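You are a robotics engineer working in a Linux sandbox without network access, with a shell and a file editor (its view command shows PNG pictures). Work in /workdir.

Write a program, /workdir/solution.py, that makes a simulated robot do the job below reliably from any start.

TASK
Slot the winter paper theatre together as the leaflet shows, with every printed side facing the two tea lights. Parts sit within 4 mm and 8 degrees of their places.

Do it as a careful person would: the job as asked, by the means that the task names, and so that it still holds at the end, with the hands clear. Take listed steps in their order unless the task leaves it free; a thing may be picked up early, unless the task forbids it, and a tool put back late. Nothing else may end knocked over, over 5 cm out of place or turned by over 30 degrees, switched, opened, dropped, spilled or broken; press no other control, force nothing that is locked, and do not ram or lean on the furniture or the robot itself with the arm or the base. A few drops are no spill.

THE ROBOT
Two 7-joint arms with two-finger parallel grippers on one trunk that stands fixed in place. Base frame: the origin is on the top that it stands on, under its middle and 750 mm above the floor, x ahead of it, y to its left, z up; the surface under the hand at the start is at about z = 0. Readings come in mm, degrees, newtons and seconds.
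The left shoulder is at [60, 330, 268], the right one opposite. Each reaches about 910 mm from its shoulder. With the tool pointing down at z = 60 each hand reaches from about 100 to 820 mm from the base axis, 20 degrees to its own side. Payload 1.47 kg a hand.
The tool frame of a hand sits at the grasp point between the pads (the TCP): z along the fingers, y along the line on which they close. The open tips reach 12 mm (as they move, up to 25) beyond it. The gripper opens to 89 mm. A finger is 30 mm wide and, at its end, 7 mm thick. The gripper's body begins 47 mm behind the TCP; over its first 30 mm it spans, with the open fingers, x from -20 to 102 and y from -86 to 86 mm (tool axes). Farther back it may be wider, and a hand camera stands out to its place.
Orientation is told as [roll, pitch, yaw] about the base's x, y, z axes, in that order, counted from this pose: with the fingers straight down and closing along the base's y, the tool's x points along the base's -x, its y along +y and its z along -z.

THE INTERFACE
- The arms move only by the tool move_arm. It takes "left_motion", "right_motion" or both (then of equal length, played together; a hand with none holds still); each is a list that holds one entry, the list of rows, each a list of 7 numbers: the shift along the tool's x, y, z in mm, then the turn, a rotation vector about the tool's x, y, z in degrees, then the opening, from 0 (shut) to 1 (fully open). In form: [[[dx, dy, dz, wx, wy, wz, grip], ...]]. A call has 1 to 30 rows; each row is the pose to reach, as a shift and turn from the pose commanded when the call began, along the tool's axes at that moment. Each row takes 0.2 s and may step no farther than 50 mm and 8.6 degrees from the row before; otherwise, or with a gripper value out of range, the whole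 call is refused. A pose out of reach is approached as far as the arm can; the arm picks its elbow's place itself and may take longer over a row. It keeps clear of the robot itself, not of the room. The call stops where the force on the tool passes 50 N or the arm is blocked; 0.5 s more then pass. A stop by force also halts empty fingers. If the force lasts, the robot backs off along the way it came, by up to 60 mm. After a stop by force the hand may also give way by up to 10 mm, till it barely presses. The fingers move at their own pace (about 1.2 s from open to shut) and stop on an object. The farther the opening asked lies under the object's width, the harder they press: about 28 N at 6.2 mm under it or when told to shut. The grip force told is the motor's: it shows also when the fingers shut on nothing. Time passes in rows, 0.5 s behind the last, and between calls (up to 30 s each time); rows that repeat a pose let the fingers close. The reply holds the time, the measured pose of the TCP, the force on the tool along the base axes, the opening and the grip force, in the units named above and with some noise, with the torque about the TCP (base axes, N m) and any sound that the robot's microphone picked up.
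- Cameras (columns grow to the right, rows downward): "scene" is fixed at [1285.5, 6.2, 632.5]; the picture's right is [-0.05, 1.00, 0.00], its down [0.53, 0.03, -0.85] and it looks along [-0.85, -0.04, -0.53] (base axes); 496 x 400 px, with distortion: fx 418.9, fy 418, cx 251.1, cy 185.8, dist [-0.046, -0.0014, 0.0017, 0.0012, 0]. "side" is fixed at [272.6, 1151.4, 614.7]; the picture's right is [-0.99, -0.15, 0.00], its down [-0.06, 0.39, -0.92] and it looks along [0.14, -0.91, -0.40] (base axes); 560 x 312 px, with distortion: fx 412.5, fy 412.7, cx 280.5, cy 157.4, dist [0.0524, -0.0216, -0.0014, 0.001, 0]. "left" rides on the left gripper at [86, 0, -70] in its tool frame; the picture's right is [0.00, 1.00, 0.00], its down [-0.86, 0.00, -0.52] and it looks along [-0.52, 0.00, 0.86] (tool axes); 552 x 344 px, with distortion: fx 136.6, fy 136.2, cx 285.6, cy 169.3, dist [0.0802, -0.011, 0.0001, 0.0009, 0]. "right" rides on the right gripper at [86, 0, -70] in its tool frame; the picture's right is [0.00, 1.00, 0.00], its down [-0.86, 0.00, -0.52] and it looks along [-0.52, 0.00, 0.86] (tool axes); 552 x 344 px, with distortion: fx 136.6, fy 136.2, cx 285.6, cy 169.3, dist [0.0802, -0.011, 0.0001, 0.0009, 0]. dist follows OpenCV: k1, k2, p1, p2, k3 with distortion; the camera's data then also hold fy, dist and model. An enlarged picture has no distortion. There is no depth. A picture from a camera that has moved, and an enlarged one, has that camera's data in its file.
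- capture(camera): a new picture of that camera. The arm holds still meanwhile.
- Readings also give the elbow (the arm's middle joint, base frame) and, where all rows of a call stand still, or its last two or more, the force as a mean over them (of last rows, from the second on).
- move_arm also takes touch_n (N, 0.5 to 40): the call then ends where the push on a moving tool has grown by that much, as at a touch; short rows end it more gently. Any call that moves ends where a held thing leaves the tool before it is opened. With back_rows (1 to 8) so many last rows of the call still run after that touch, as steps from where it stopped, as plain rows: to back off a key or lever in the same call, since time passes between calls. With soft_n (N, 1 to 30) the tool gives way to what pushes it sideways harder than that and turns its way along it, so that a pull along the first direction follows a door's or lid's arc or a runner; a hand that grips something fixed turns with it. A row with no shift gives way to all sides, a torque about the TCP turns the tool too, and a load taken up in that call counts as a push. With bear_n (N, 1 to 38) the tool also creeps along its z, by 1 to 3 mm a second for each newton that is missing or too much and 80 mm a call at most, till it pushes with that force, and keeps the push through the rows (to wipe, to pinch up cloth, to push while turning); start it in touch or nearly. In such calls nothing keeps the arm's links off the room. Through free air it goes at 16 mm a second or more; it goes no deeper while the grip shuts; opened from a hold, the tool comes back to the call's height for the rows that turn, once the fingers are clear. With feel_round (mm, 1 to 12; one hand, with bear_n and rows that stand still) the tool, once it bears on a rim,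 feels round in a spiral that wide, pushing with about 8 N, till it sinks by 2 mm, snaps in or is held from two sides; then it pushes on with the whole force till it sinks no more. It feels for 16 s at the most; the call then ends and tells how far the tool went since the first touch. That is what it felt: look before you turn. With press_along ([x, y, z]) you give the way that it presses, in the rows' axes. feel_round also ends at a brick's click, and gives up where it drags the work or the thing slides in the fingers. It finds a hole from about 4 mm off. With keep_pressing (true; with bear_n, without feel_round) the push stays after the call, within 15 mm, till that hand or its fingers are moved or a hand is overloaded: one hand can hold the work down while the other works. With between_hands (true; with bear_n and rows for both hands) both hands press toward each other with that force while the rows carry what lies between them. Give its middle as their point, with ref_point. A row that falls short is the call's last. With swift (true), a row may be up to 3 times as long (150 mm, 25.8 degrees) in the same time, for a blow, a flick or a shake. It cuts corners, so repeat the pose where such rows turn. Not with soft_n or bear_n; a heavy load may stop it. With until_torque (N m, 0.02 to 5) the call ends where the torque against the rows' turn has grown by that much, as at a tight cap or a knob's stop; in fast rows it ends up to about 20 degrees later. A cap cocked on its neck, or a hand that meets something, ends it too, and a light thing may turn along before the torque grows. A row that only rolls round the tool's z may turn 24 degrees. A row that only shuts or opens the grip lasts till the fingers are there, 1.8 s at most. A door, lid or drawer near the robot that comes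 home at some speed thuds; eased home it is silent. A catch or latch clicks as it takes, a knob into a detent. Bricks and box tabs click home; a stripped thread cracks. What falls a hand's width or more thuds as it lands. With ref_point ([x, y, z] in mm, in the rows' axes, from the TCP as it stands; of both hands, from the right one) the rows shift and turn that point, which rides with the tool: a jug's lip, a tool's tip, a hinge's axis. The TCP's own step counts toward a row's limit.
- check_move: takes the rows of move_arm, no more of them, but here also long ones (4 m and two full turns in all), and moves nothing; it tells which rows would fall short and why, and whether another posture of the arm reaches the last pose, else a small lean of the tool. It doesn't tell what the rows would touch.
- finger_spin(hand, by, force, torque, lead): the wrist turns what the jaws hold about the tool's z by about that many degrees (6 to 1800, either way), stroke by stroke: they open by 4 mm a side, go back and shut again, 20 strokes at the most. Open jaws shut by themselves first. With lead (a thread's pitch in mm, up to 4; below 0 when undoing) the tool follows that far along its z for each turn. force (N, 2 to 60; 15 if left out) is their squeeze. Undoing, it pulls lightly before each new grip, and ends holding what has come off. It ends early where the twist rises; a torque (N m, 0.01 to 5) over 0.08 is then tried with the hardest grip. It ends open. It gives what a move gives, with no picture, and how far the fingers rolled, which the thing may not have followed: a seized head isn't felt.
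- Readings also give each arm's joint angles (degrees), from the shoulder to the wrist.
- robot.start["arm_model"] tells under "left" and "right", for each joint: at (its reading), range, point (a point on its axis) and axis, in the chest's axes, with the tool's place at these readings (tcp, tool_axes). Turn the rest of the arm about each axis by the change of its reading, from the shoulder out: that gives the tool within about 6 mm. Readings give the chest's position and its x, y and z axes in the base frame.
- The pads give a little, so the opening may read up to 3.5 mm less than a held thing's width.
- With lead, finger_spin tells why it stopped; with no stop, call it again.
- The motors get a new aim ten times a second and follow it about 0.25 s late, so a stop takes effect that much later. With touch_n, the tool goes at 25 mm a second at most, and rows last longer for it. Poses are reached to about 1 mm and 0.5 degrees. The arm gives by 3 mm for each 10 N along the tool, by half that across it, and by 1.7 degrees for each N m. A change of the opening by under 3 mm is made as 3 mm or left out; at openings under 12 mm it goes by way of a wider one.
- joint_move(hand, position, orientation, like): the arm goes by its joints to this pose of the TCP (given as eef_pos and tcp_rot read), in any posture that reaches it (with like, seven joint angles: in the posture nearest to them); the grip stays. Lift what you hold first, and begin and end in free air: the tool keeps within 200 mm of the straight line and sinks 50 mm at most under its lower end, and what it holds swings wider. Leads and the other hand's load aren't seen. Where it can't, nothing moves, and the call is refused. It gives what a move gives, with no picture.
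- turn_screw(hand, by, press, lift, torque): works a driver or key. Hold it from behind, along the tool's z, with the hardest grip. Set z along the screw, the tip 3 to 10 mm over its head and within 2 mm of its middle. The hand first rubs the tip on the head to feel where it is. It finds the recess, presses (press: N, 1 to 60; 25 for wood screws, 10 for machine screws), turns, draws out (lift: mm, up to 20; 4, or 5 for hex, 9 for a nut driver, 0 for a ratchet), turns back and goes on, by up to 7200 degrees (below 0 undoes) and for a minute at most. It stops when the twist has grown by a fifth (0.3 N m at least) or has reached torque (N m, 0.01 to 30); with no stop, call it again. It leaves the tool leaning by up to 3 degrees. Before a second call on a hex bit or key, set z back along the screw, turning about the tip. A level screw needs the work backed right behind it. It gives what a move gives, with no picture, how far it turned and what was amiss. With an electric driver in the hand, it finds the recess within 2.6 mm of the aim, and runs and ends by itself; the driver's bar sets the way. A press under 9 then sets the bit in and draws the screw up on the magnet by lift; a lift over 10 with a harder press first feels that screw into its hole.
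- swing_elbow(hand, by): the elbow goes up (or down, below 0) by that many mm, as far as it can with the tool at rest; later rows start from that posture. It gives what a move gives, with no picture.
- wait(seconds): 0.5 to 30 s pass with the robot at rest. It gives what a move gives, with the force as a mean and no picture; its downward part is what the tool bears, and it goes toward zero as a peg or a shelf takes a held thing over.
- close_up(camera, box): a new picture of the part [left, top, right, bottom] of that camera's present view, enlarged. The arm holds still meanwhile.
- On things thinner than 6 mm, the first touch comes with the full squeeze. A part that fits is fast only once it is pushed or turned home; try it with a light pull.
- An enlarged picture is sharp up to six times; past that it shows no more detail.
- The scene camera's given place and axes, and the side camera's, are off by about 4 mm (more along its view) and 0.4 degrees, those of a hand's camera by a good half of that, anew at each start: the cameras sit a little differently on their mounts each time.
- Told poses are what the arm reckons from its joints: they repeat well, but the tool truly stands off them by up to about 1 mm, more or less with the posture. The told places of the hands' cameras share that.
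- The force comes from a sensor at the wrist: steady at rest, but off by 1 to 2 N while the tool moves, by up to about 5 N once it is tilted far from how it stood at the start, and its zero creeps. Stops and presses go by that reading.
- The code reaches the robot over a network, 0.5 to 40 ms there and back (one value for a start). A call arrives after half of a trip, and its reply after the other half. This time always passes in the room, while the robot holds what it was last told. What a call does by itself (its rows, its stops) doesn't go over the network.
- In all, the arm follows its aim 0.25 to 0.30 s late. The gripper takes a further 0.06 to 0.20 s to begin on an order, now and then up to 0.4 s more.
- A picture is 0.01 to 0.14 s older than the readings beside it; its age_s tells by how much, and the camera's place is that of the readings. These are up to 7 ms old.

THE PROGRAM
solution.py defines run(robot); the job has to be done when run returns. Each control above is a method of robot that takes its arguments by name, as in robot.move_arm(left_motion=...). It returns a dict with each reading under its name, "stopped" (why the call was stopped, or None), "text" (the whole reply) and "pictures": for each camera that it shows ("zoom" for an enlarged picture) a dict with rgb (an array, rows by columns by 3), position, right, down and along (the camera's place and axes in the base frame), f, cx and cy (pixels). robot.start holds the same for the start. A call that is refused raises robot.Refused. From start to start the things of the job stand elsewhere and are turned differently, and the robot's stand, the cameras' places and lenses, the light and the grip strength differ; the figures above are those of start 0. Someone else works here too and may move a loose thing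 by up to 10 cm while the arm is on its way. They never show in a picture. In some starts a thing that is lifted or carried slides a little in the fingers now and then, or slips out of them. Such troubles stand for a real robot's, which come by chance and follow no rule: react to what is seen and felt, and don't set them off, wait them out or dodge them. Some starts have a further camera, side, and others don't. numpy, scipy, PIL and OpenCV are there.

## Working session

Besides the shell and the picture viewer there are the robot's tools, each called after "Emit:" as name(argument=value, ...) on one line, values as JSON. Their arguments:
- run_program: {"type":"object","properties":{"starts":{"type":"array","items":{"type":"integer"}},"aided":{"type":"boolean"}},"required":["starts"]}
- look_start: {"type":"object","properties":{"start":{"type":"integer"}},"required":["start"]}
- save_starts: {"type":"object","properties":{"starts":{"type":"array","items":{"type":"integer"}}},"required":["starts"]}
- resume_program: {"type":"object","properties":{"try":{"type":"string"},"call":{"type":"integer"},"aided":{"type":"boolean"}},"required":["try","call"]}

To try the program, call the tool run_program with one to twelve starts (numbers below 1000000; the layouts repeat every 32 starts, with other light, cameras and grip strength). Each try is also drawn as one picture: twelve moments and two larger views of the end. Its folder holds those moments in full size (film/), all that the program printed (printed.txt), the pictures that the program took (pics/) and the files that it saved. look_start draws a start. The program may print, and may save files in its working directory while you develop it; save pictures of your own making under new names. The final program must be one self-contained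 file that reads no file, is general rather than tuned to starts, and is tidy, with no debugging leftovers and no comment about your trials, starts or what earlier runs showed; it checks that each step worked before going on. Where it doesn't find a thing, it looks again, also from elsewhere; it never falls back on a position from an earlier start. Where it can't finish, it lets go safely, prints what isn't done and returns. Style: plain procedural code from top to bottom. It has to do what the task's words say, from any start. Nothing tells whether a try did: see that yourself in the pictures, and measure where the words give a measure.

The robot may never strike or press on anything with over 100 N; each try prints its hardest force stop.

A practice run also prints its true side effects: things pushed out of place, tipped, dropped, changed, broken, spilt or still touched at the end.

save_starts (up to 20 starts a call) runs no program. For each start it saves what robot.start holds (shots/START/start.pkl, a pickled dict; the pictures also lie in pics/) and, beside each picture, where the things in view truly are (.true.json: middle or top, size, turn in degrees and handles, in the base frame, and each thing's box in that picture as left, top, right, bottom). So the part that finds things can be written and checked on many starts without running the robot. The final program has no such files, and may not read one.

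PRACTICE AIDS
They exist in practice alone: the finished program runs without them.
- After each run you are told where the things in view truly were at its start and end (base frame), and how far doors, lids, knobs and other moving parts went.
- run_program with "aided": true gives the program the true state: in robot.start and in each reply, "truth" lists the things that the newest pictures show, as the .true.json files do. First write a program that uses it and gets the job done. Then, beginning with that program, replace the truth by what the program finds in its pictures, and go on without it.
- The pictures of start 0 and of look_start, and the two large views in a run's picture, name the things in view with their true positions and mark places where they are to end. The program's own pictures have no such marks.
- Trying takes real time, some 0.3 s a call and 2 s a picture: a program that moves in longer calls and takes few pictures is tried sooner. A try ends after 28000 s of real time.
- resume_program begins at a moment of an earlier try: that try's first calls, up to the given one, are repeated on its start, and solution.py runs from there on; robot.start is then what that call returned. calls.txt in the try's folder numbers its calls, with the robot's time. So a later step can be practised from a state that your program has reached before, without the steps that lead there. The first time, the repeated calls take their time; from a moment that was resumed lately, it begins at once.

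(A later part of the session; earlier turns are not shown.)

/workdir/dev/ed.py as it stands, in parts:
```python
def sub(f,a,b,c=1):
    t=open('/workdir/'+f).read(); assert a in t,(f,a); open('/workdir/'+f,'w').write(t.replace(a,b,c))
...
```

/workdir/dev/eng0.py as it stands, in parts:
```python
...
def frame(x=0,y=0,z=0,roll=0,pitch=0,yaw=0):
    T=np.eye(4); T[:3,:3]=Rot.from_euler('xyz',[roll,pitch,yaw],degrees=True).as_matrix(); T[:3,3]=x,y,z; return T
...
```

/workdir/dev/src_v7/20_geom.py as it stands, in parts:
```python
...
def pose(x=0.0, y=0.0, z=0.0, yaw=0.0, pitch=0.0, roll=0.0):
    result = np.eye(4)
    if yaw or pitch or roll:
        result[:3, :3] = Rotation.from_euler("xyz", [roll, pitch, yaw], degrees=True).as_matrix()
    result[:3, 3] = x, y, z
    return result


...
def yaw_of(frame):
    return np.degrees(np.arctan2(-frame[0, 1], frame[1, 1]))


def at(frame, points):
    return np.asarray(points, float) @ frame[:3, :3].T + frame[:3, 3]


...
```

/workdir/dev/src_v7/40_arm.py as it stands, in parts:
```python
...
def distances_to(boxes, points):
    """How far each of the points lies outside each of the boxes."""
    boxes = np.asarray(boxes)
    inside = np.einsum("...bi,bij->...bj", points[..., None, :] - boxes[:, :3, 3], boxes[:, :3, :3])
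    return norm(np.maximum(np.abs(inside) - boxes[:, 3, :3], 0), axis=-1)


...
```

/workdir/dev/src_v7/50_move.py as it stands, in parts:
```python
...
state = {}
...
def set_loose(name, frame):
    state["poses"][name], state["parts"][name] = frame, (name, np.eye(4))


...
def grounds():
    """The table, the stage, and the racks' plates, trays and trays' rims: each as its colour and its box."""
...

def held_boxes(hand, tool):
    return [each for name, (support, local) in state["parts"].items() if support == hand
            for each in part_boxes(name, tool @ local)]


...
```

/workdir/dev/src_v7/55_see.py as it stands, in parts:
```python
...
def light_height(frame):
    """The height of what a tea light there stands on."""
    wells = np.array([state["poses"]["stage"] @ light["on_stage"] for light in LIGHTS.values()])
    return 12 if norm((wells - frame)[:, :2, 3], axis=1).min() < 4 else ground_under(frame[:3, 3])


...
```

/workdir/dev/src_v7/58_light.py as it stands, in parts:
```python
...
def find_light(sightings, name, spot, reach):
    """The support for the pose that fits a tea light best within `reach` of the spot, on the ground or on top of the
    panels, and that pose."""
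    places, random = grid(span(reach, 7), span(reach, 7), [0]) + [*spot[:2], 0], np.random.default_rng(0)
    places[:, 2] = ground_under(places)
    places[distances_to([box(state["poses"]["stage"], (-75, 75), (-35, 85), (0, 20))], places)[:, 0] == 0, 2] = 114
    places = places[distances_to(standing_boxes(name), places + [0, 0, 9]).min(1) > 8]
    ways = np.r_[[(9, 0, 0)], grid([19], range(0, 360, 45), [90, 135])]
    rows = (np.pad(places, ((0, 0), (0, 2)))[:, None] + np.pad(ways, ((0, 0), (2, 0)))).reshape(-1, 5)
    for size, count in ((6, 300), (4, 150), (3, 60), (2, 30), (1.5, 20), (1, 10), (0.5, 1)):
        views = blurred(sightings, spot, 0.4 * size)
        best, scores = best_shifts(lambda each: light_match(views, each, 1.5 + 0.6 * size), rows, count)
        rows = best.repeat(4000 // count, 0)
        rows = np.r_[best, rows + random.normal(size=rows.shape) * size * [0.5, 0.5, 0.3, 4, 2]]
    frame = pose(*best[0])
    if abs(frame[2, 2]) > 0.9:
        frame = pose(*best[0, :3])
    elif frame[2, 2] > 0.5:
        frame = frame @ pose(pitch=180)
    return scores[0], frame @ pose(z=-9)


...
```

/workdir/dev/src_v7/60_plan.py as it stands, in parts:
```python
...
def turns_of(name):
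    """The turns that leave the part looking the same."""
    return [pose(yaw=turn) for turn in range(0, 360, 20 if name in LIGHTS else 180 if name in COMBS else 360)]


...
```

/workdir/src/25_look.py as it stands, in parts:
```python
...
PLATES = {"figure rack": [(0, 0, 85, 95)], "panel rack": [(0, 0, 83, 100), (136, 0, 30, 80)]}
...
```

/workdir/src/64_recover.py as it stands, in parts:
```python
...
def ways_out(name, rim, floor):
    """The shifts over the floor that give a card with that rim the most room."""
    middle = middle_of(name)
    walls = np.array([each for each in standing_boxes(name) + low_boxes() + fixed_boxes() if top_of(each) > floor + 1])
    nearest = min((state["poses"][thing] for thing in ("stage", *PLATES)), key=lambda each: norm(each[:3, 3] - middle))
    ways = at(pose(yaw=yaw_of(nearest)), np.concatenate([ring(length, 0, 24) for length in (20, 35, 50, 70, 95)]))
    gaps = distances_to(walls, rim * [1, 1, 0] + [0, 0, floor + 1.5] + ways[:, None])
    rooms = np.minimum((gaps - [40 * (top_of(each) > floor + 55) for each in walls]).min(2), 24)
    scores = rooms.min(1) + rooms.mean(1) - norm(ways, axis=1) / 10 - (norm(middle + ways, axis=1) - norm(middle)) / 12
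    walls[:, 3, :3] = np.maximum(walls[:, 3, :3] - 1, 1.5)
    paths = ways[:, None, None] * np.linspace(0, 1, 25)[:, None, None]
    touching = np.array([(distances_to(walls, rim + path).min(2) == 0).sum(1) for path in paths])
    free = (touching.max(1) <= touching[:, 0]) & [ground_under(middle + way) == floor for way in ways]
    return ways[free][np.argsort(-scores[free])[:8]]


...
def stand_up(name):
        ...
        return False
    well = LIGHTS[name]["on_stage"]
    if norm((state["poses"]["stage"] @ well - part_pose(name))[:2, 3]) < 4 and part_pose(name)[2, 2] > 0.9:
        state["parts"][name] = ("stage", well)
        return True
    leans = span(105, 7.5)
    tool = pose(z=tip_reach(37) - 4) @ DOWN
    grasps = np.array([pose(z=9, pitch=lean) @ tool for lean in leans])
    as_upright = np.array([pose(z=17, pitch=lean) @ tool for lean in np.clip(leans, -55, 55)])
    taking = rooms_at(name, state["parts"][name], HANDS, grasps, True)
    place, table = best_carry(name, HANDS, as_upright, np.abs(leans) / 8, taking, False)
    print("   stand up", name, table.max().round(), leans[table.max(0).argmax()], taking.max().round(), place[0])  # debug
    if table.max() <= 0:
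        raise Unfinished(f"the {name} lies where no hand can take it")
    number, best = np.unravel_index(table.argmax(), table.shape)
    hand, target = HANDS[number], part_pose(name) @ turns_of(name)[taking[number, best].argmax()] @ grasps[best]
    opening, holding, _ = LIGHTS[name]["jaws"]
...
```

```bash
cd /workdir && cp -r src dev/src_v7b && cat src/55_see.py; cat dev/mock.py | head -120
```

```text
# ---------------------------------------------------------------- looking

def whole_view(camera, tool=None):
    """What the camera takes in as it stands now, or with its hand at `tool`, without a new picture."""
    view = state["cameras"][camera]
    if camera in HANDS:
        return {**view, "pose": (tool_pose(camera) if tool is None else tool) @ view["pose"]}
    return view


def look(camera, points):
    """A picture of that camera, enlarged to what holds the points."""
    whole = whole_view(camera)
    size = np.array(whole["rgb"].shape[1::-1])
    pixels = np.clip(np.c_[project(whole, points)], 0, size)
    half = np.clip(np.ptp(pixels, axis=0) / 2 + 3, size[0] / 12, size / 2)
    middle = np.clip((pixels.min(0) + pixels.max(0)) / 2, half, size - half)
    corners = np.r_[middle - half, middle + half].astype(int).tolist()
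    view = as_view(call("close_up", camera=camera, box=corners)["pictures"]["zoom"])
    view["pose"] = view["pose"] @ state["corrections"].get(camera, np.eye(4))
    return view


def around(frame, reach):
    return at(frame, ring(reach, 15, 16))


def shown(view, points, tools, without=None):
    """Which of the points the view shows, past the parts and the hands at these tool poses."""
    blockers = fixed_boxes() + standing_boxes(without)
    for hand, tool in tools.items():
        boxes = hand_boxes(tool, grip_width(hand))
        blockers += boxes[:3] + boxes[4:] + held_boxes(hand, tool)
    return in_view(view, points) & ~hidden(view["pose"][:3, 3], points, blockers)


def visible(view, frame, edges, without=None):
    return edges[shown(view, at(frame, edges[:, 0]), {hand: tool_pose(hand) for hand in HANDS}, without)]


def outlooks(hands, points, height, turns=range(-150, 180, 30), aside=(0, 0)):
    """Hands and tool poses from which to look down on the points, the fullest and most comfortable views first."""
    middle, found = points.mean(0)[:2] + aside, []
    for hand in hands:
        bearing = np.degrees(np.arctan2(*(middle - state["arms"][hand]["point"][0, :2])[::-1]))
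        options = [(pose(*middle, height + up, bearing) @ pose(-back, yaw=180 + turn) @ DOWN @ pose(-50), back + up)
                   for back in (0, 60, 120, 200, 280) for up in (0, 70) for turn in turns]
        for (tool, cost), room in zip(options, comfort(hand, [tool for tool, _ in options], 30)):
            if room > 15:
                share = shown(whole_view(hand, tool), points, {hand: tool}).mean()
                found.append((cost + 4 * max(0, 40 - room) - 500 * share, hand, tool))
    return [(hand, tool) for _, hand, tool in sorted(found, key=lambda option: option[0])]


def views_from_above(points, height=360):
    """Yields views of the points from up to three places, by a hand that holds something or else by either."""
    hands = [support for support, _ in state["parts"].values() if support in HANDS] or HANDS
    for hand, tool in outlooks(hands, points, height)[:21:7]:
        if bring(hand, tool):
            yield look(hand, points)


def views_from_all_sides(spot, reach, turn=0):
    """Yields views of what lies within `reach` of the spot: from three sides by the hands, then by the scene camera."""
    points = around(pose(*spot[:2]), reach)
    for aside in at(pose(yaw=turn), ring(170, 0, 3))[:, :2]:
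        yield from islice((look(hand, np.r_[points, points + [0, 0, 130]])
                           for hand, tool in outlooks(HANDS, points, 330, aside=aside)[:9:3] if bring(hand, tool)), 1)
    for hand in HANDS:
        park(hand)
    yield look("scene", np.r_[points, points + [0, 0, 130]])


def views_from_afar():
    """Yields whole views of the table from the fixed cameras, then from the hands' cameras."""
    for camera in sorted(state["cameras"], key=lambda name: (name in HANDS, name)):
        yield as_view(call("capture", camera=camera)["pictures"][camera])


# ---------------------------------------------------------------- the stage, the racks and the leaflet

def rim_edges(view, thing):
    """The edges round a rack's plates, or round the stage and above its darker sides, that the view should show."""
    frame = state["poses"][thing]
    eye = at(inv(frame), view["pose"][:3, 3])
    if thing == "stage":
        top = rectangle(0, 0, 18, 95.2, 100.3, -BRIGHTER / 25)
        edges = [plate_edges(eye, 0, 0, 18, 0, 95.2, 100.3, WARMER / 10),
                 top[((eye - top[:, 0]) * top[:, 1]).sum(1) > eye[2] / 7]]
    else:
        edges = [plate_edges(eye, x, y, 13, 5, half_x, half_y, -WARMER / 20) for x, y, half_x, half_y in PLATES[thing]]
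    return visible(view, frame, np.concatenate(edges))


def thing_edges(view, thing):
    """A thing's rim, and on the stage the empty slots too."""
    slots = [rectangle(*card["on_stage"][:2, 3], 17, card["foot"] / 2 + 0.15, 1.75, BRIGHTER / 25)
             for name, card in CARDS.items()
             if thing == "stage" and card["on_stage"][2, 3] < 18 and state["parts"][name][0] != "stage"]
    return np.concatenate([rim_edges(view, thing)] + [visible(view, state["poses"][thing], slot) for slot in slots])


def measure(view, thing, reach):
    """Refines the pose of the stage or a rack from a hand's view; tells if the view bore it out."""
    poses = state["poses"]
    before = poses[thing]
    for each_reach in (reach, 2):
        edges = thing_edges(view, thing)
        if len(edges) >= 30:
            poses[thing], _ = search_edges(view, poses[thing], edges, each_reach, each_reach / 3)
    edges, rim = thing_edges(view, thing), rim_edges(view, thing)
    if len(rim) >= 30:
        poses[thing] = fit_edges(view, poses[thing], edges, (9, 9, 0.6, 1e-3, 1e-3, 5), 0)
        support = min(borne_out(view, poses[thing], rim), borne_out(view, poses[thing], edges))
        print("   measure", thing, untwist(inv(before) @ poses[thing])[[0, 1, 2, 5]].round(2), "z", poses[thing][2, 3].round(2), round(support, 2), len(rim), len(edges))  # debug
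        draw(view, poses[thing], edges)  # debug
        if support >= 0.35:
            return True
    poses[thing] = before
    return False


def guess(view, thing, near=pose(400), reach=720, step=16):
    """A thing's pose as its colours suggest it, and how well they fit."""
    marks = MARKS[thing] + [NIGHT_SKY_MARK] * (thing == "panel rack" == state["parts"]["night sky"][0])
    taken = [state["poses"]["figure rack"]] if thing == "panel rack" else []
    return find_by_colour(view, marks, near, reach, taken, step=step)


def recognise(view, thing, reach):
    """Finds the stage or a rack anew within `reach` of where it was, by its colours and then by its edges."""
    poses = state["poses"]
    before = poses[thing]
    rough, _ = guess(view, thing, before, reach, 12)
    print("   recognise", thing, untwist(inv(before) @ rough)[[0, 1, 5]].round(), round(_, 2))  # debug
    options = []
    for turn in range(0, 360, 90 if thing == "stage" else 360):
        poses[thing] = rough @ pose(yaw=turn)
        edges = thing_edges(view, thing)
        options += [search_edges(view, poses[thing], edges, 14, 5)] if len(edges) >= 30 else []
    if options:
        poses[thing] = max(options, key=lambda option: option[1])[0]
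        if measure(view, thing, 3):
            return True
    poses[thing] = before
    return False


def search(thing, reach):
    """Looks for the stage or a rack from above, first where it was, then where the other cameras suggest."""
    if any(recognise(view, thing, reach) for view in views_from_above(around(state["poses"][thing], 130 + reach))):
        return True
    for far_view in views_from_afar():
        state["poses"][thing], _ = guess(far_view, thing)
        if any(recognise(view, thing, 72) for view in views_from_above(around(state["poses"][thing], 200))):
            return True
    return False


def swivel_elbows():
    """Has an arm that stands close to the leaflet turn its shoulder's housing away from it."""
    top_edge = at(state["poses"]["leaflet"] @ LEAFLET_LEAN, grid(span(210, 30), [0], [297]))
    for arm in state["arms"].values():
        arm["swivel"] = 35 if norm(top_edge[:, :2] - arm["point"][0, :2], axis=1).min() < 190 else 0


def measure_leaflet():
    """Refines the leaflet's pose by its outline, since the arms pass close to it; tells if that showed."""
    poses = state["poses"]
    corners = at(LEAFLET_LEAN, [(-210, 0, 0), (210, 0, 0), (210, 0, 297), (-210, 0, 297), (-210, 0, 0)])
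    edges = outline(corners, -BRIGHTER / 6, 6, -LEAFLET_LEAN[:3, 1])
    sheet = at(poses["leaflet"] @ LEAFLET_LEAN, grid(span(240, 120), [-30], [-20, 150, 310]))
    for view in views_from_above(sheet, 400):
        frame, score = guess(view, "leaflet", poses["leaflet"], 56, 8)
        frame, edge_share = search_edges(view, frame, edges[in_view(view, at(frame, edges[:, 0]))], 21, 5, 3.5)
        keep("leaflet", view); draw(view, frame, edges)  # debug
        print("leaflet", frame[:2, 3].round(), round(yaw_of(frame)), round(score, 2), round(edge_share, 2))  # debug
        if score > 0.45 and edge_share > 0.4:
            poses["leaflet"] = frame
            return True
    return False


def calibrate(hand):
    """Finds how the camera truly sits on the hand, from views of the stage with the wrist turned."""
    spots = [spot @ pose(50) for _, spot in outlooks([hand], around(state["poses"]["stage"], 50), 220, [0])]
    rounds = ([spot @ pose(yaw=turn) for turn in span(150, 75)] + [spot @ pose(-40, 50, -20, 150)] for spot in spots)
    sightings = []
    for tool in next((tools for tools in rounds if comfort(hand, tools, 30).min() >= 15), []):
        if bring(hand, tool):
            view = look(hand, around(state["poses"]["stage"], 145))
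            if measure(view, "stage", 12):
                stage, edges = state["poses"]["stage"], thing_edges(view, "stage")
                offsets, seen = edge_offsets(view, stage, edges, 1.2)
                rays = at(inv(view["pose"]) @ stage, edges[:, 0] + offsets[:, None] * edges[:, 1])
                sightings.append((view["pose"], rays[seen], edges[seen]))
    if len(sightings) < 3:
        return
    stage, correction = state["poses"]["stage"], np.eye(4)
    for _ in range(4):
        slopes, offsets = [], []
        for camera, rays, edges in sightings:
            view = {"pose": camera @ correction}
            eye, seen_at = at(inv(stage), view["pose"][:3, 3]), at(inv(stage) @ view["pose"], rays)
            on_stage = eye + (seen_at - eye) * ((edges[:, 0, 2] - eye[2]) / (seen_at[:, 2] - eye[2]))[:, None]
            offsets.append(((on_stage - edges[:, 0]) * edges[:, 1]).sum(1))
            slopes.append(np.c_[offset_slopes(view, stage, edges, stage),
                                -offset_slopes(view, stage, edges, view["pose"])])
        expected = np.r_[0, 0, -stage[2, 3], 0, 0, 0, -untwist(correction)]
        change = solve_robustly(np.concatenate(slopes), np.concatenate(offsets), expected,
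                                [99, 99, 0.1, 1e-3, 1e-3, 99, 2, 2, 4, 0.3, 0.3, 0.3], 0.5)
        stage, correction = stage @ twist(change[:6]), correction @ twist(change[6:])
    print("calibrated", hand, untwist(correction).round(2), np.array([np.median(np.abs(o)) for o in offsets]))  # debug
    state["poses"]["stage"], state["corrections"][hand] = stage, correction


def calibrate_scene():
    """Finds where the scene camera truly is, from how it shows the stage and the racks."""
    for hand in HANDS:
        park(hand)
    views = {thing: look("scene", around(state["poses"][thing], 180)) for thing in ("stage", *PLATES)}
    for thing, view in views.items(): keep("c_" + thing, view)  # debug
    correction = np.eye(4)
    for reach in (40, 16, 6, 0):
        slopes, offsets = [np.zeros((0, 6))], [[]]
        for thing, view in views.items():
            view, known = {**view, "pose": view["pose"] @ correction}, state["poses"][thing]
            edges = rim_edges(view, thing)
            frame, score = search_edges(view, known, edges, reach, reach / 12) if len(edges) >= 30 else (known, 0)
            if score > 0.2:
                left_over, seen = edge_offsets(view, frame, edges, 3)
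                shifted = offset_slopes(view, known, edges, known) @ untwist(inv(known) @ frame)
                offsets.append((shifted + left_over)[seen])
                slopes.append(-offset_slopes(view, known, edges, view["pose"])[seen])
            print("   scene", thing, untwist(inv(known) @ frame)[[0, 1, 5]].round(1), round(score, 2), len(edges))  # debug
        change = solve_robustly(np.concatenate(slopes), np.concatenate(offsets), -untwist(correction),
                                [1, 1, 2.5, 0.1, 0.1, 0.1], 1 + reach / 3)
        correction = correction @ twist(change)
        print("scene", untwist(correction).round(2))  # debug
    state["corrections"]["scene"] = correction


# ---------------------------------------------------------------- the tea lights

def light_height(frame):
    """The height of what a tea light there stands on."""
    wells = np.array([state["poses"]["stage"] @ light["on_stage"] for light in LIGHTS.values()])
    return 12 if norm((wells - frame)[:, :2, 3], axis=1).min() < 4 else ground_under(frame[:3, 3])


def spot_light(view, name, middle, reach):
    """Looks for a tea light other than the one already known, and notes where it stands; tells if it shows."""
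    others = [part_pose(each) for each in LIGHTS if each != name and state["parts"][each][0] != "nowhere"]
    frame, score = find_by_colour(view, MARKS["tea light"], pose(*middle[:2, 3], 3), reach, others, 30, 3, [0])
    print("   light", name, frame[:3, 3].round(), round(score, 2))  # debug
    if score > 0.5:
        set_loose(name, pose(*frame[:2, 3], light_height(frame)))
    return score > 0.5


def search_light(name):
    """Looks for a tea light round where it was last, then round the trays and the stage."""
    for middle in [part_pose(name)] + [state["poses"][thing] for thing in ("figure rack", "stage", "panel rack")]:
        middle = pose(*middle[:2, 3])
        if any(spot_light(view, name, middle, 330) for view in views_from_above(around(middle, 260))):
            return True
    return False


def measure_light(view, name):
    """Refines the pose of a tea light that stands loose, by the rim of its top; tells if the view bore it out."""
    frame, rim = state["poses"][name], ring(18.3, 18, 48)
    edges = visible(view, frame, outline(np.r_[rim, rim[:1]], -np.array([0.4, 1, -0.4]) / 8), name)
    if len(edges) < 20:
        return False
    frame, _ = search_edges(view, frame, edges, 10, 0)
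    frame = fit_edges(view, frame, edges, (9, 9, 0.3, 1e-3, 1e-3, 1e-3), light_height(frame))
    print("   measure", name, (frame - state["poses"][name])[:3, 3].round(2), round(borne_out(view, frame, edges), 2), len(edges))  # debug
    draw(view, frame, edges); keep("l_" + name, view)  # debug
    if borne_out(view, frame, edges) < 0.4:
        return False
    state["poses"][name] = frame
    return True


def survey():
    """Finds the leaflet, the stage, the racks and the tea lights, and sets the hands' cameras right."""
    for hand in HANDS:
        glide(hand, raised(tool_pose(hand), 400 - tool_pose(hand)[2, 3]))
        set_grip(hand, 20)
    for view in views_from_afar():
        for thing in ("leaflet", "stage", "figure rack", "panel rack"):
            state["poses"][thing], _ = guess(view, thing)
            print(thing, state["poses"][thing][:2, 3].round(), round(yaw_of(state["poses"][thing])), round(_, 2))  # debug
        swivel_elbows()
        if measure_leaflet():
            break
    else:
        raise Unfinished("the leaflet cannot be found")
    for thing in ("panel rack", "figure rack", "stage"):
        if not search(thing, 72):
            raise Unfinished(f"the {thing} cannot be found")
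    for hand in HANDS:
        calibrate(hand)
    calibrate_scene()
    for name in LIGHTS:
        state["parts"][name] = ("nowhere", state["poses"]["figure rack"] @ pose(15, -30))
        search_light(name)
"""kinematic mock: planning and routes without vision.  mock.py [-v] seeds...   (seed<32: layout as is)"""
import os; os.environ['OMP_NUM_THREADS']=os.environ['OPENBLAS_NUM_THREADS']='1'
exec(open('dev/t4.py').read().replace("__name__=='__main__'","0"))
import builtins,traceback
VERB='-v' in sys.argv; LOG=[]
def print(*a,**k):
    LOG.append(' '.join(map(str,a)))
    if VERB: builtins.print(*a,**k)
class Mock:
    class Refused(Exception): pass
    def __init__(s,st): s.r={k:v for k,v in st.items() if k not in('pictures','arm_model')}; s.r['stopped']=None; s.over=[]; s.n=0; s.refusals=0; s.short=[]
    def put(s,hand,tool,J):
        s.r=dict(s.r); s.r[hand+'_eef_pos']=tool[:3,3].tolist(); s.r[hand+'_tcp_rot']=Rotation.from_matrix((tool@DOWN)[:3,:3]).as_euler('xyz',degrees=True).tolist(); s.r[hand+'_joint angles']=list(J)
    def joint_move(s,hand,position,orientation,like):
        s.n+=1; arm=state['arms'][hand]; T=forward(arm,np.linspace(s.r[hand+'_joint angles'],like,30))[0]; P=T[:,:3,3]; d=P[-1]-P[0]
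        t=np.clip((P-P[0])@d/(d@d+1e-9),0,1)
        if norm(P-P[0]-t[:,None]*d,axis=1).max()>200 or P[:,2].min()<min(P[0,2],P[-1,2])-50 or (np.array(like)<arm['range'][:,0]).any() or (np.array(like)>arm['range'][:,1]).any(): s.refusals+=1; raise s.Refused('path')
        o=other(hand); base=state['arms'][o]['point'][0,:2]; L=[(np.r_[base,0.],np.r_[base,268.],63)]+[(a[0],b[0],r) for a,b,r in arm_links(state['arms'][o],np.array([s.r[o+'_joint angles']]))]
        if min(distances_to(hand_boxes(T[-1],20),np.linspace(a,b,20)).min()-r for a,b,r in L)<7: s.refusals+=100; raise s.Refused('other')
        for n,(sup,loc) in state['parts'].items():
            if sup==hand:
                m=at(inv(state['poses']['stage']),(T@loc)[:,:3,3]); s.over.append((n,(norm(np.diff(m,axis=0),axis=1)*((np.abs(m[1:,0])<85)&(m[1:,1]>-45)&(m[1:,1]<95))).sum()))
        s.put(hand,pose(*position,*orientation[::-1])@DOWN,like); return s.r
    def move_arm(s,**k):
        s.n+=1
        for hand in HANDS:
            if hand+'_motion' in k:
                tool=tool_pose(hand)@twist(np.array(k[hand+'_motion'][0][-1][:6])); J,room=solve_joints(state['arms'][hand],[tool])
                if room[0]<-2: s.short.append((hand,round(room[0])))
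                s.put(hand,tool,J[0]); w=state['openings'][hand]; s.r[hand+'_grip_width']={0:2.7,35:38.8,31.5:35.4}.get(w,w)
        return s.r
    def wait(s,seconds): return s.r
def still_there(*a): return True
def in_place(*a): return True
def search(*a): return True
def lower(hand,support,local,back,on_top): glide(hand,state['poses'][support]@local); return 0
def search_card(name): print('SEARCH',name); return []
real_sighting=sighting
def sighting(*a): return None
def look(*a): return None
def refit(s,n,frames,*a): return frames[0]
def support_for(*a): return 1
def measure_held(n): pass
def search_light(n): print('SEARCH',n); return True
def search_fallen_light(n): return True
def free(boxes,others,gap): return box_gap(boxes,others)>gap
def foot(): return [box(state['poses']['leaflet'],(-212,212),(-2,186),(0,30)),*fixed_boxes()[1:]]+[box(pose(*a['point'][0,:2]),(-65,65),(-65,65),(0,100)) for a in state['arms'].values()]
def layout(seed):
    setup(seed%32); P=state['poses']; rng=np.random.default_rng(seed); state['judged']=np.eye(4)
    state['cameras']={k:as_view(v) for k,v in start(seed%32)['pictures'].items()}
    for h in HANDS: state['cameras'][h]['pose']=inv(tool_pose(h))@state['cameras'][h]['pose']
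    if seed>=32:
        S=P['stage']
        for _ in range(3000):
            P['stage']=pose(*rng.uniform(-70,70,2)*(rng.random()<.7))@S@pose(yaw=rng.uniform(0,360))
            if free([low_boxes()[1]],low_boxes()[2:]+foot()+standing_boxes(),10) and P['stage'][0,3]<590: break
        else: P['stage']=S
        for n in LIGHTS:
            L=P[n]
            for _ in range(300*(rng.random()<.5)):
                P[n]=pose(*L[:2,3]+rng.uniform(-70,70,2)); g=ground_under(at(P[n],ring(22,0,8))); P[n][2,3]=g[0]
                if np.ptp(g)==0 and g[0]<6 and P[n][0,3]<680 and free(part_boxes(n,P[n]),foot()+standing_boxes(n),15): break
            else: P[n]=L
    state['robot']=Mock(state['reading']); state['reading']=state['robot'].r
    for h in HANDS: glide(h,raised(tool_pose(h),400-tool_pose(h)[2,3])); set_grip(h,20)
    return state['robot']
def job(seed):
    t=time.time(); LOG.clear(); R=layout(seed); S=state['poses']['stage']; res='ok'; drift=np.random.default_rng(seed).uniform(-1,1,2)*[3,1]
    try:
        for h in HANDS:
            if not park(h): print('NOPARK',h)
        for name in PARTS:
            make_room(); install(name)
            if name in list(PARTS)[:4]: state['poses']['stage']=state['poses']['stage']@pose(*drift)
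        for name in CRESTS:
            grasps,costs=usual_grasps(name); rooms=rooms_at(name,state['parts'][name],HANDS,grasps,True); T=merits(rooms,rooms,costs)
            set_grip(HANDS[T.max(1).argmax()],20); approach(HANDS[T.max(1).argmax()],'stage',state['parts'][name][1]@grasps[T.max(0).argmax()],80,70)
    except Unfinished as e: res=f'FAIL {name}: {e}'
    except Exception as e: res='CRASH '+traceback.format_exc()[-120:].replace('\n',' ')
    ms=[(int(m),n) for n,m in re.findall(r'^(.*) (?:left|right) merit (-?\d+)','\n'.join(LOG),re.M)]
    over={n:round(sum(d for k,d in R.over if k==n)) for n in list(PARTS)[13:]}
    builtins.print(seed,res,'| low',[m for m in ms if m[0]<6],'shift',diff(S,state['poses']['stage']).round().astype(int).tolist(),'over',list(over.values()),'ref',R.refusals,'short',R.short[:3],[l for l in LOG if 'NOPARK' in l or 'SEARCH' in l or 'BARRED' in l],round(time.time()-t),'s',flush=True)
if 'mock' in sys.argv[0]:
    for a in sys.argv[1:]:
        if a[0]!='-':
            for seed in (range(*map(int,a.split(':'))) if ':' in a else [int(a)]): job(seed)
```

```bash
cd /workdir && ls runs | tail -15; tail -60 runs/049_start137/log.txt | cut -c1-200
```

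```text
046_start29
047_start29
048_start29
049_start128
049_start129
049_start131
049_start137
049_start138
049_start139
049_start141
049_start143
049_start145
049_start155
049_start157
049_start159
 545    [ near [-1.3  0.2 -0.9] yaw 0 tilt 0 ] w 2.9 call 545
 546    lowered [-0.2 -0.6 -0.2  0.2  0.  -0.1] short 0.2 [-0.7, -1.0, 1.3]
 548    [ placed [-0.4 -0.4  0.1] yaw 0 tilt 0 ] w 14.8 call 548
 551    leans nights:-0.5/0 hill:-0.2/0 forest:-0.3/0 icicle:-0.4/0 curtai:-0.1/0 firstc:-1.2/0 second:-0.4/0 starcr:-0.1/0
 552    measure stage [-0.11  0.32 -0.13  0.02] z 0.26 0.94 168 184
 553 == sleigh call 553 t 932.9
 553 sleigh right merit 25 grasp [ -3.  -2.  47.   5. -26.  91.]
 557    measure figure rack [-0.16 -0.94 -0.17  0.25] z 0.75 0.94 215 215
 559    measure figure rack [-0.13  0.5   0.26  0.04] z 1.01 0.95 198 198
 562    gripped [ 0.  -0.3 -0.1  0.1  0.1  0.2] 38.9 18.0
 565    [ lifted [ 0.2  0.1 -0.7] yaw 0 tilt 2 ] w 38.9 call 565
 565    deliver sleigh right stage [  0. -70.] [[20.]]
 571    measure stage [-0.22 -0.28  0.23 -0.02] z 0.5 0.96 190 206
 574    measure stage [-0.46  0.22  0.3   0.03] z 0.8 0.96 190 206
 576    [ near [-0.5 -0.3 -0.9] yaw 0 tilt 2 ] w 38.9 call 576
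 577    lowered [ 0.3 -0.3 -0.1  0.1 -0.2  0. ] short 0.1 [-0.4, -1.0, 1.0]
 579    [ placed [-0.3 -0.8 -0.3] yaw 0 tilt 0 ] w 49.7 call 579
 582    leans nights:-0.5/0 hill:-0.2/0 forest:-0.3/0 icicle:-0.4/0 curtai:-0.1/0 firstc:-0.2/0 second:-0.4/0 starcr:-0.1/0
 583    measure stage [ 0.61 -0.22 -0.44 -0.04] z 0.36 0.96 190 190
 584 == first tea light call 584 t 975.9
 584 first tea light right merit 13 grasp [ -0. -11.  36.  22. -22.  88.]
 588    measure first tea light [-2.75 -1.15  1.3 ] 0.84 48
 590    measure first tea light [-0.26 -0.13  0.  ] 0.73 48
 593    gripped [ 0.2 -0.2 -0.4 -0.2  0.3 -0.1] 35.3 10.1
 596    [ lifted [-0.3  0.6 -0.8] yaw -5 tilt 0 ] w 35.3 call 596
 596    deliver first tea light right stage [-62. -70.] [[19.]]
 599    measure stage [-0.15  0.25  0.07  0.03] z 0.42 0.97 291 291
 602    measure stage [-0.02  0.49 -0.04 -0.02] z 0.39 0.81 289 289
 604    [ near [ 0.   0.9 -0.8] yaw -5 tilt 0 ] w 35.3 call 604
 606    bore 2.6
 606    lowered [-0.4 -0.6 -2.7  0.2  0.1 -0.1] short 2.6 [1.2, -3.3, 3.5]
 608    [ placed [0.9 0.6 0.1] yaw -5 tilt 0 ] w 45.5 call 608
 611    leans nights:-0.5/0 hill:-0.2/0 forest:-0.3/0 icicle:-0.4/0 curtai:-0.1/0 firstc:-1.1/0 second:-0.4/0 starcr:-0.1/0
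 612    measure stage [ 1.64  0.98 -0.02  0.08] z 0.37 0.98 291 291
 613    measure first tea light [ 0.67 -0.59 -0.33] 0.83 48
 613 == second tea light call 613 t 1022.6
 613 second tea light right merit 26 grasp [ -0. -12.  35.  16. -16.  89.]
 620    measure second tea light [-1.62 -0.73 -0.  ] 0.83 48
 622    measure second tea light [14.46  9.23  0.  ] 0.0 48
 631    light second tea light [337. 146.   3.] 0.72
 631 second tea light right merit 26 grasp [ -0. -12.  35.  16. -16.  89.]
 639    measure second tea light [-0.27  2.05 -0.01] 0.84 48
 641    measure second tea light [ 0.05 -0.01 -0.  ] 0.82 48
 644    gripped [ 0.7  0.7 -0.  -0.2  0.1  0.2] 35.6 10.9
 647    [ lifted [0.2 0.7 0.1] yaw -56 tilt 0 ] w 35.6 call 647
 647    deliver second tea light right stage [ 62. -70.] [[20.]]
 648 Slipped out of the fingers: the second tea light.
 669    fallen second tea light [ 580. -104.   -1.    0.    0.    0.] 0 0.89
 669    stand up second tea light -107.0 67.5 -6.0 stage
 669 UNFINISHED the second tea light lies where no hand can take it
 673    measure stage [-0.16  0.11 -0.42 -0.03] z -0.05 0.94 148 148
 675    measure stage [ 0.12 -0.19 -0.25  0.01] z -0.3 0.92 147 147
 677    lean moon crest [0. 0.] 0.65
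 678    leans nights:-0.5/0 hill:-0.2/0 forest:-0.3/0 icicle:-0.4/0 curtai:-0.1/0 firstc:-1.1/0 second:-0.5/0 starcr:-0.1/0
 682    measure stage [0.08 0.28 0.63 0.06] z 0.33 0.96 168 168
 684    measure stage [ 0.16 -0.   -0.18 -0.05] z 0.14 0.93 168 168
 686    lean star crest [0. 0.] 0.42
 687    leans nights:-0.5/0 hill:-0.2/0 forest:-0.3/0 icicle:-0.4/0 curtai:-0.1/0 firstc:-1.1/0 second:-0.5/0 starcr:-0.1/0
 687 The theatre is put together.
 690 FINALE t 1148.4 calls 690 seen 14 worst 1.1 odd {} ['the second tea light lies where no hand can take it']
```

```bash
cd /workdir && cat src/57_loose.py | head -130; cat dev/debug.py
```

```text
# ---------------------------------------------------------------- finding a card that lies or hangs anyhow

SURE = 0.2  # the least support at which a card counts as seen
SEARCHES = ((0, 130), (60, 200), (30, 320))  # from which side a search begins, and how far it reaches


@cache
def depth_map(name):
    """How deep each point of the card's plane lies inside its outline, in steps of 0.25 mm from (-110, -35)."""
    mask = np.zeros((720, 880), np.uint8)
    cv2.fillPoly(mask, [np.int32((corners + [110, 35]) * 32) for corners in SHAPES[name]], 1, shift=3)
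    return (cv2.distanceTransform(mask, cv2.DIST_L2, 5) - cv2.distanceTransform(1 - mask, cv2.DIST_L2, 5)) / 4


def depth_inside(name, points):
    """How deep the points, in the card's frame, lie inside its outline; below 0 outside it."""
    columns, rows = np.moveaxis(np.clip(np.rint((points[..., ::2] + [110, 35]) * 4), 0, [879, 719]).astype(int), -1, 0)
    return depth_map(name)[rows, columns]


def card_edges(name, width, count):
    """Samples of the card's outline that have `width` mm of free space beside them: each with its point, its
    direction, and a point up to that far inside."""
    edges = np.concatenate([outline(np.insert(np.r_[corners, corners[:1]], 1, 0, 1), BRIGHTER, 1, (0, -1, 0))
                            for corners in SHAPES[name]])
    edges = edges[depth_inside(name, edges[:, 0] + width * edges[:, 1]) < -0.6 * width]
    edges = edges[np.linspace(0, len(edges) - 1, count).astype(int)]
    inward = edges[:, None, 0] - np.linspace(0.2, 1, 5)[:, None] * width * edges[:, None, 1]
    return np.float32([edges[:, 0], edges[:, 2], inward[range(count), depth_inside(name, inward).argmax(1)]])


def scenery(without):
    """All that is known to be there: each thing's name, a box round it, and for a card its pose."""
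    leaflet, *pole = fixed_boxes()
    found = [(name, each, None) for name, each in grounds() + [("paper", leaflet)] + [("robot", each) for each in pole]]
    for hand in HANDS:
        boxes = hand_boxes(tool_pose(hand), grip_width(hand))
        found += [("robot", each, None) for each in boxes[:3] + boxes[4:]]
    for name in sorted(state["parts"].keys() - {without}):
        frame = part_pose(name)
        found += [(name, each, frame if name in CARDS else None) for each in part_boxes(name, frame)]
    return found


def render(view, things):
    """For each pixel, how far along the view the nearest of the things is, and its number."""
    height, width = view["rgb"].shape[:2]
    rows, columns = np.mgrid[0.5:height:2, 0.5:width:2]
    rays = np.dstack([columns - view["cx"], rows - view["cy"], np.full(rows.shape, view["f"])]) / view["f"]
    rays, eye = rays @ view["pose"][:3, :3].T, view["pose"][:3, 3]
    distances, numbers = np.full(rows.shape, 3000.0), np.full(rows.shape, -1)
    for number, (name, each, frame) in enumerate(things):
        start, ways = (eye - each[:3, 3]) @ each[:3, :3], np.moveaxis(rays @ each[:3, :3], 2, 0) + 1e-9
        middles, halves = -start[:, None, None] / ways, each[3, :3, None, None] / np.abs(ways)
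        enter, leave = (middles - halves).max(0), (middles + halves).min(0)
        hit = (enter < leave) & (enter > 0) & (enter < distances)
        if frame is not None:
            passing = eye + np.linspace(enter[hit], leave[hit], 7)[..., None] * rays[hit]
            hit[hit] = (depth_inside(name, at(inv(frame), passing)) > 0).any(0)
        distances[hit], numbers[hit] = enter[hit], number
    return [each.repeat(2, 0).repeat(2, 1)[:height, :width] for each in (distances, numbers)]


def likelihood(tones, name):
    """How likely the thing of that name is to show in these tones."""
    total = 0.02
    for *mean, colour, brightness in PAINTS[name]:
        spreads = np.float32([colour, colour, brightness])
        squares = (((tones - np.float32(mean)) / spreads) ** 2).sum(-1)
        total = total + (1 + squares / 6) ** -4.5 / (15 * spreads.prod() * len(PAINTS[name]))
    return total


def sighting(view, name):
    """The view with a map of two layers: how much each pixel looks like that card rather than like what should be
    there otherwise, and how far away that is."""
    things = scenery(name)
    distances, numbers = render(view, things)
    names, tones = np.array([thing[0] for thing in things] + ["paper"])[numbers], tones_of(view)
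    whites = [(tones - PAINTS[ground][0][:3])[::5, ::5][names[::5, ::5] == ground]
              for ground in ("table", "tray", "stage", "wood", "paper")]
    tones -= commonest(np.concatenate(whites + [tones[-1, :1]]))
    expected = 0.2 + sum(cv2.GaussianBlur(np.float32(names == each), (0, 0), 1.5) * likelihood(tones, each)
                         for each in np.unique(names))
    own = likelihood(tones, name)
    return {**view, "tones": tones, "map": np.float32(np.dstack([own / (own + expected), distances]))}


def held_sighting(view, name, margin):
    """The same for a held card, before any background: how much each pixel looks like what shows where the card
    should be, rather than like what shows more than `margin` mm from there."""
    frame, tones = part_pose(name), tones_of(view)
    distances, _ = render(view, scenery(name))
    inside = render(view, [(name, each, frame) for each in part_boxes(name, frame)])[0] < distances
    pixels = margin * view["f"] / at(inv(view["pose"]), middle_of(name))[2]
    outside = cv2.distanceTransform(np.uint8(~inside), cv2.DIST_L2, 5) > pixels
    bins = (120, 120, 60)
    cells = np.ravel_multi_index(np.int32((tones + [1.2, 1.2, 0]) * [50, 50, 10]).transpose(2, 0, 1), bins, "clip")
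    shares = [np.bincount(cells[mask], minlength=np.prod(bins)) / (mask.sum() + 1) for mask in (inside, outside)]
    own, rest = (gaussian_filter(share.reshape(bins), 1.2).ravel()[cells] for share in shares)
    return {**view, "tones": tones, "map": np.float32(np.dstack([own / (own + rest + 1e-6), distances]))}


def blurred(sightings, spot, width):
    """The sightings with their likeness blurred over about `width` mm at the spot."""
    found = []
    for each in sightings:
        sigma = max(0.3, width * each["f"] / at(inv(each["pose"]), spot)[2])
        values = cv2.GaussianBlur(each["map"][..., 0], (0, 0), sigma)
        found.append({**each, "map": np.dstack([values, each["map"][..., 1]])})
    return found


def likeness(view, points):
    """How much the points look like the card, and whether they lie in front of all that is known."""
    values, distances = np.moveaxis(sample(view, view["map"], points), -1, 0)
    return values, points @ np.float32(view["pose"][:3, 2]) < distances + view["pose"][:3, 3] @ view["pose"][:3, 2] + 2


def facing(view, frames):
    """The cosine at which the view sees the fronts of cards at these poses; below 0 for their backs."""
    ways = frames[:, :3, 3] + 20 * frames[:, :3, 2] - view["pose"][:3, 3]
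    return (ways * frames[:, :3, 1]).sum(1) / norm(ways, axis=1)


def match(sightings, frames, edges, width):
    """For each pose of the card, how much more its inside looks like it than what lies just past its silhouette."""
    turns, shifts = np.float32(frames[:, :3, :3]), np.float32(frames[:, None, :3, 3])


import pickle as _pk, time as _time
np.set_printoptions(precision=2, suppress=True, linewidth=200)
_OFF = {"deer": np.array([-2, 0, 0]), "fox": np.array([3.3, 0, 0]), "sleigh": np.array([1.3, 0, 0])}
_N = [0]; _call = call; _CALLS = [0]; _TRUTH = {}
_NAMES = {"cottage": "cottage", "deer": "deer", "fox": "fox", "snowman": "snowman", "sleigh": "sleigh", "night sky": "night sky", "hill": "hill", "forest": "forest", "icicles": "icicle", "curtain": "curtain", "first comb": "comb", "second comb": "comb", "moon crest": "moon", "star crest": "star", "first tea light": "light", "second tea light": "light"}
def call(control, **a):
    _CALLS[0] += 1
    r = _call(control, **a)
    if r.get("stopped") and "as much as was asked" not in str(r["stopped"]): print("   STOP", control, r["stopped"])
    if r.get("sound") or "sound" in r.get("text", ""): print("   SOUND", [l for l in r["text"].splitlines() if "sound" in l])
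    if "truth" in r: _TRUTH["last"] = r["truth"]
    return r
def draw(view, frame, edges, tag=""):
    im = np.clip(view["rgb"], 0, 255).astype(np.uint8).copy()
    for u, v in zip(*project(view, at(frame, edges[:, 0]))):
        if abs(u) < 3000 and abs(v) < 3000: cv2.circle(im, (int(round(u * 8)), int(round(v * 8))), 5, (255, 0, 0), -1, cv2.LINE_AA, 3)
    cv2.imwrite(f"fit{_CALLS[0]:04d}{tag}.jpg", im[..., ::-1])
def tell(hand, name, tag):
    if "truth" not in state["robot"].start and not _TRUTH: return
    F = part_pose(name); h = 35 if name in LIGHTS else CARDS[name]["height"]; c = at(F, [0, 0, h / 2])
    view = look("scene", at(F, grid([-90, 90], [-90, 90], [-20, h + 30])))
    if tag in ("near", "stuck", "lifted"): keep(f"{name}_scene_{tag}", view, hand=hand, name=name)
    L = [t for t in _TRUTH.get("last", []) if _NAMES[name] in t["name"]]
    if not L: print("   [", tag, "not in truth ] w", grip_width(hand), "call", _CALLS[0]); return
    t = min(L, key=lambda t: norm(t["centre"] - c))
    print("   [", tag, at(inv(F), t["centre"]).round(1) - [0, 0, h / 2] - _OFF.get(name, 0), "yaw", round((t["yaw"] - yaw_of(F) + 180) % 360 - 180), "tilt", t["tilt"], "] w", grip_width(hand), "call", _CALLS[0])
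def checkpoint(name):
    print("==", name, "call", _CALLS[0], "t", state["reading"]["clock"])
    _pk.dump({k: v for k, v in state.items() if k not in ("robot", "reading")} | {"cameras": {k: {**v, "rgb": v["rgb"].astype(np.uint8)[..., :1] * 0} for k, v in state["cameras"].items()}}, open(f"state_{name.replace(' ', '_')}.pkl", "wb"))

def _stage_truth():
    look("scene", at(state["poses"]["stage"], grid([-110, 110], [-110, 110], [0, 170])))
    T = _TRUTH.get("last", []); s = [t for t in T if "stage" in t["name"]]
    if not s: return {}
    F = pose(*s[0]["centre"][:2], 0, yaw_of(state["poses"]["stage"])); out = {}
    for n in PARTS:
        if state["parts"].get(n, ("",))[0] in ("stage",) + HANDS:
            c = at(PARTS[n]["on_stage"], [0, 0, (35 if n in LIGHTS else CARDS[n]["height"]) / 2]); L = [t for t in T if _NAMES[n] in t["name"]]
            if L:
                t = min(L, key=lambda t: norm(at(inv(F), t["centre"]) - c)); out[n] = (at(inv(F), t["centre"]) - c - _OFF.get(n, 0), t["tilt"], (t["yaw"] - s[0]["yaw"] + 180) % 360 - 180)
    return out
def leans():
    if not _TRUTH: return
    print("   leans", " ".join(f"{n.replace(' ', '')[:6]}:{d[1]:.1f}/{t}" for n, (d, t, _) in _stage_truth().items() if n in list(PARTS)[4:13]))
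def finale():
    if not _TRUTH: return
    T = _stage_truth(); bad = {n: (d.round(1).tolist(), t, y) for n, (d, t, y) in T.items() if n != "moon crest" and (norm(d) > 2.5 or t > 3 or (n in CARDS and n not in COMBS and abs(y) > 3))}
    print("FINALE t", state["reading"]["clock"], "calls", _CALLS[0], "seen", len(T), "worst", round(max([norm(d) for d, _, _ in T.values()], default=0), 1), "odd", bad, _FAILS,)
_PICS = []
def keep(tag, view, **more):
    _pk.dump(dict(tag=tag, view={**view, "rgb": cv2.imencode(".png", view["rgb"].astype(np.uint8))[1]}, state={k: state[k] for k in ("poses", "parts", "openings", "corrections")}, reading={k: v for k, v in state["reading"].items() if k not in ("pictures", "truth")}, truth=_TRUTH.get("last"), **more), open(f"v{_CALLS[0]:04d}_{tag.replace(' ', '_')}.pkl", "wb"))
def own(hand, name, tag):
    F = part_pose(name); w = 22 if name in LIGHTS else CARDS[name]["width"] / 2; h = 35 if name in LIGHTS else CARDS[name]["height"]
    keep(f"{name}_{tag}", look(hand, at(F, grid([-w - 8, w + 8], [-10, 10], [-10, h]))), hand=hand, name=name)
_measure = measure
def measure(view, thing, reach):
    keep("m_" + thing, view); return _measure(view, thing, reach)

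_FAILS = []
def soft_install(name):
    try: install(name)
    except Unfinished as e:
        print("UNFINISHED", e); _FAILS.append(str(e)); let_go()
        if state["parts"][name][0] == name or "cannot be found" in str(e) and name in str(e): return
        if "no hand" not in str(e): raise
def overlay(v, name, F, im=None, size=330):
    im = (v["rgb"] if im is None else im); c = at(F, [0, 0, CARDS[name]["height"] / 2]); u, w = [float(a[0]) for a in project(v, c[None])]
    r = (max(CARDS[name]["width"], CARDS[name]["height"]) * .62 + 15) * v["f"] / at(inv(v["pose"]), c)[2]; s = size / 2 / r
    M = np.array([[s, 0, size / 2 - u * s], [0, s, size / 2 - w * s]]); out = cv2.warpAffine(np.clip(im, 0, 255).astype(np.uint8), M, (size, size), flags=cv2.INTER_CUBIC)
    for C in SHAPES[name]:
        P = np.c_[project(v, at(F, np.insert(C, 1, 0, 1)))]; cv2.polylines(out, [np.int32((P @ M[:, :2].T + M[:, 2]) * 8)], True, (255, 0, 255) if facing(v, F[None])[0] > 0 else (0, 255, 0), 1, cv2.LINE_AA, 3)
    return out
def show(sightings, name, F, tag, **more):
    if name in CARDS: cv2.imwrite(f"s{_CALLS[0]:04d}_{tag}_{name.replace(' ', '_')}.jpg", np.vstack([np.hstack([overlay(v, name, F, im(v)) for v in sightings]) for im in (lambda v: None, lambda v: 255 * v["map"][..., [0, 0, 0]])])[..., ::-1])
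    _pk.dump(dict(name=name, frame=F, **more, views=[{k: (cv2.imencode(".png", x.astype(np.uint8))[1] if k == "rgb" else x.astype(np.float16) if k in ("map", "tones") else x) for k, x in v.items()} for v in sightings], state={k: state[k] for k in ("poses", "parts", "openings", "corrections")}, reading={k: v for k, v in state["reading"].items() if k not in ("pictures", "truth")}, truth=_TRUTH.get("last")), open(f"s{_CALLS[0]:04d}_{tag}_{name.replace(' ', '_')}.pkl", "wb"))
_print = print; _LOG = open("log.txt", "w"); _T0 = _time.time()
def print(*a, **k):
    _print(f"{_CALLS[0]:4d}", *a, **k, file=_LOG, flush=True)
    if a and str(a[0]).startswith(("The ", "Slipped", "Stopped", "UNFIN", "FINALE")): _print(*a)
```

```bash
cd /workdir && cat > /tmp/e1.py <<'EOF'
import sys; sys.path.insert(0,'dev')
from ed import sub, func
sub('src/50_move.py','''def held_boxes(hand, tool):''','''def yaw_near(point):
    """How the stage or the rack is turned that stands nearest to the point."""
    boxes = [each for ground, each in grounds() if ground in ("stage", "wood")]
    return yaw_of(boxes[distances_to(boxes, point).argmin()])


def held_boxes(hand, tool):''')
sub('src/55_see.py','set_loose(name, pose(*frame[:2, 3], light_height(frame)))','set_loose(name, pose(*frame[:2, 3], light_height(frame), yaw_near(frame[:3, 3])))')
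sub('src/58_light.py','frame = pose(*best[0, :3])','frame = pose(*best[0, :3], yaw_near(best[0, :3]))')
sub('src/60_plan.py','range(0, 360, 20 if name','range(0, 360, 18 if name')
sub('src/64_recover.py','''    nearest = min((state["poses"][thing] for thing in ("stage", *PLATES)), key=lambda each: norm(each[:3, 3] - middle))
    ways = at(pose(yaw=yaw_of(nearest)), np''','''    ways = at(pose(yaw=yaw_near(middle)), np''')
sub('src/64_recover.py','np.clip(leans, -55, 55)','np.clip(leans, -45, 55)')
EOF
python /tmp/e1.py && cat dev/ed.py && cat dev/t4.py | head -40 && cat dev/x_light.py && cat dev/inject.py
```

```text
def sub(f,a,b,c=1):
    t=open('/workdir/'+f).read(); assert a in t,(f,a); open('/workdir/'+f,'w').write(t.replace(a,b,c))
def func(f,name,new):
    import re
    t=open('/workdir/'+f).read(); m=re.search(r'^(@cache\n)?def '+name+r'\(.*?(?=\n\n\n\S|\Z)',t,re.S|re.M); assert m,(f,name)
    end='\n' if m.end()==len(t) else ''
    open('/workdir/'+f,'w').write(t[:m.start()]+new.strip('\n')+end+t[m.end():])
exec(open('dev/lib.py').read())
LF=pickle.load(open('dev/LF.pkl','rb'))
def setup(i):
    s=start(i); T=tru(i)
    state.update(reading=s,barred=[],openings=dict.fromkeys(HANDS,20),poses={'nowhere':pose(z=-999),**{k:T[k] for k in('stage','figure rack','panel rack')}},parts={n:(c['rack'],c['in_rack']) for n,c in CARDS.items()},arms={h:{"chest":np.array(s["chest position"],float),'swivel':0,**{k:np.array(v,float) for k,v in s["arm_model"][h].items()}} for h in HANDS})
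    state['poses']['leaflet']=LF[i]; swivel_elbows()
    for n,l in zip(LIGHTS,T['lights']): set_loose(n,pose(*l[:2],5*(l[2]>3)))
def table():
    out=[]
    for n in PARTS:
        grasps,costs=usual_grasps(n); taking=rooms_at(n,state['parts'][n],HANDS,grasps,True); pl,T=best_carry(n,HANDS,grasps,costs,taking); h=HANDS[T.max(1).argmax()]
        out.append(f"{h[0] if pl[0]=='stage' else h[0].upper()}{T.max():2.0f}")
        state['parts'][n]=('stage',PARTS[n]['on_stage'])
    return ' '.join(out)
if __name__=='__main__':
  for i in map(int,sys.argv[1:]) if sys.argv[1:] else range(20):
    setup(i); S=state['poses']['stage']; print(f'{i:2}',table(),[a['swivel'] for a in state['arms'].values()],'stage in leaflet',diff(LF[i],S).round(),flush=True)
_deliver = deliver; _LEFT = [0]; _RNG = np.random.default_rng(SEED)
def deliver(name, tried):
    if _LEFT[0] > 0:
        _LEFT[0] -= 1; hand, held = state["parts"][name]; rng = _RNG
        goal = state["poses"]["stage"] @ PARTS[name]["on_stage"]; t = rng.uniform(0, 0.5) * (rng.random() < 0.7); now = tool_pose(hand)
        bring(hand, pose(*((goal - part_pose(name))[:2, 3] * t + rng.normal(0, 12, 2)), rng.uniform(0, 90) * (t > 0)) @ now)
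        print("INJECT", name, part_pose(name)[:3, 3].round()); w = state["openings"][hand]; c = middle_of(name)
        glide(hand, tool_pose(hand) @ pose(pitch=rng.normal(0, 8), roll=rng.normal(0, 4)))
        set_grip(hand, grip_width(hand) + 8)
        try: set_grip(hand, w); call("wait", seconds=0.5)
        except Dropped:
            _call.__globals__["state"]["parts"][name] = ("nowhere", part_pose(name)); _pp = state["parts"][name]
            call("wait", seconds=1); look("scene", around(pose(*c[:2]), 200))
            print("   LANDED", [(t["centre"], t["tilt"]) for t in _TRUTH["last"] if "light" in t["name"]])
            raise
    _deliver(name, tried)
def run(robot):
    restore(robot)
    for name in LIGHTS:
        _LEFT[0] = 2
        soft_install(name)
    for hand in HANDS: park(hand)
    finale()

_deliver = deliver; _DONE = set(); _SHARE = 0.6
def deliver(name, tried):
    rng = np.random.default_rng(int(abs(state["poses"]["leaflet"][0, 3] * 7)) + len(name) * 31 + ord(name[0]) * 7 + ord(name[1]))
    if name not in _DONE and rng.random() < _SHARE:
        _DONE.add(name); hand, held = state["parts"][name]; u = rng.random()
        if u < 0.55:
            glide(hand, pose(*part_pose(name)[:3, 1] * rng.choice([-1, 1]) * rng.uniform(2, 5)) @ raised(tool_pose(hand), -rng.uniform(0.1, 0.6) * (part_pose(name)[2, 3] - 13)), touch_n=5); kind = "rack"
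        else:
            goal = state["poses"]["stage"] @ PARTS[name]["on_stage"] @ inv(held); t = rng.uniform(0.2, 0.7); now = tool_pose(hand)
            bring(hand, pose(*((goal - now)[:2, 3] * t), max(0, 190 - part_pose(name)[2, 3]) * (name not in list(CARDS)[:4])) @ now @ pose(yaw=rng.uniform(-30, 30))); kind = "way"
        print("INJECT", name, kind); w = state["openings"][hand]
        set_grip(hand, grip_width(hand) + 14); set_grip(hand, w); call("wait", seconds=0.5)
    _deliver(name, tried)
```

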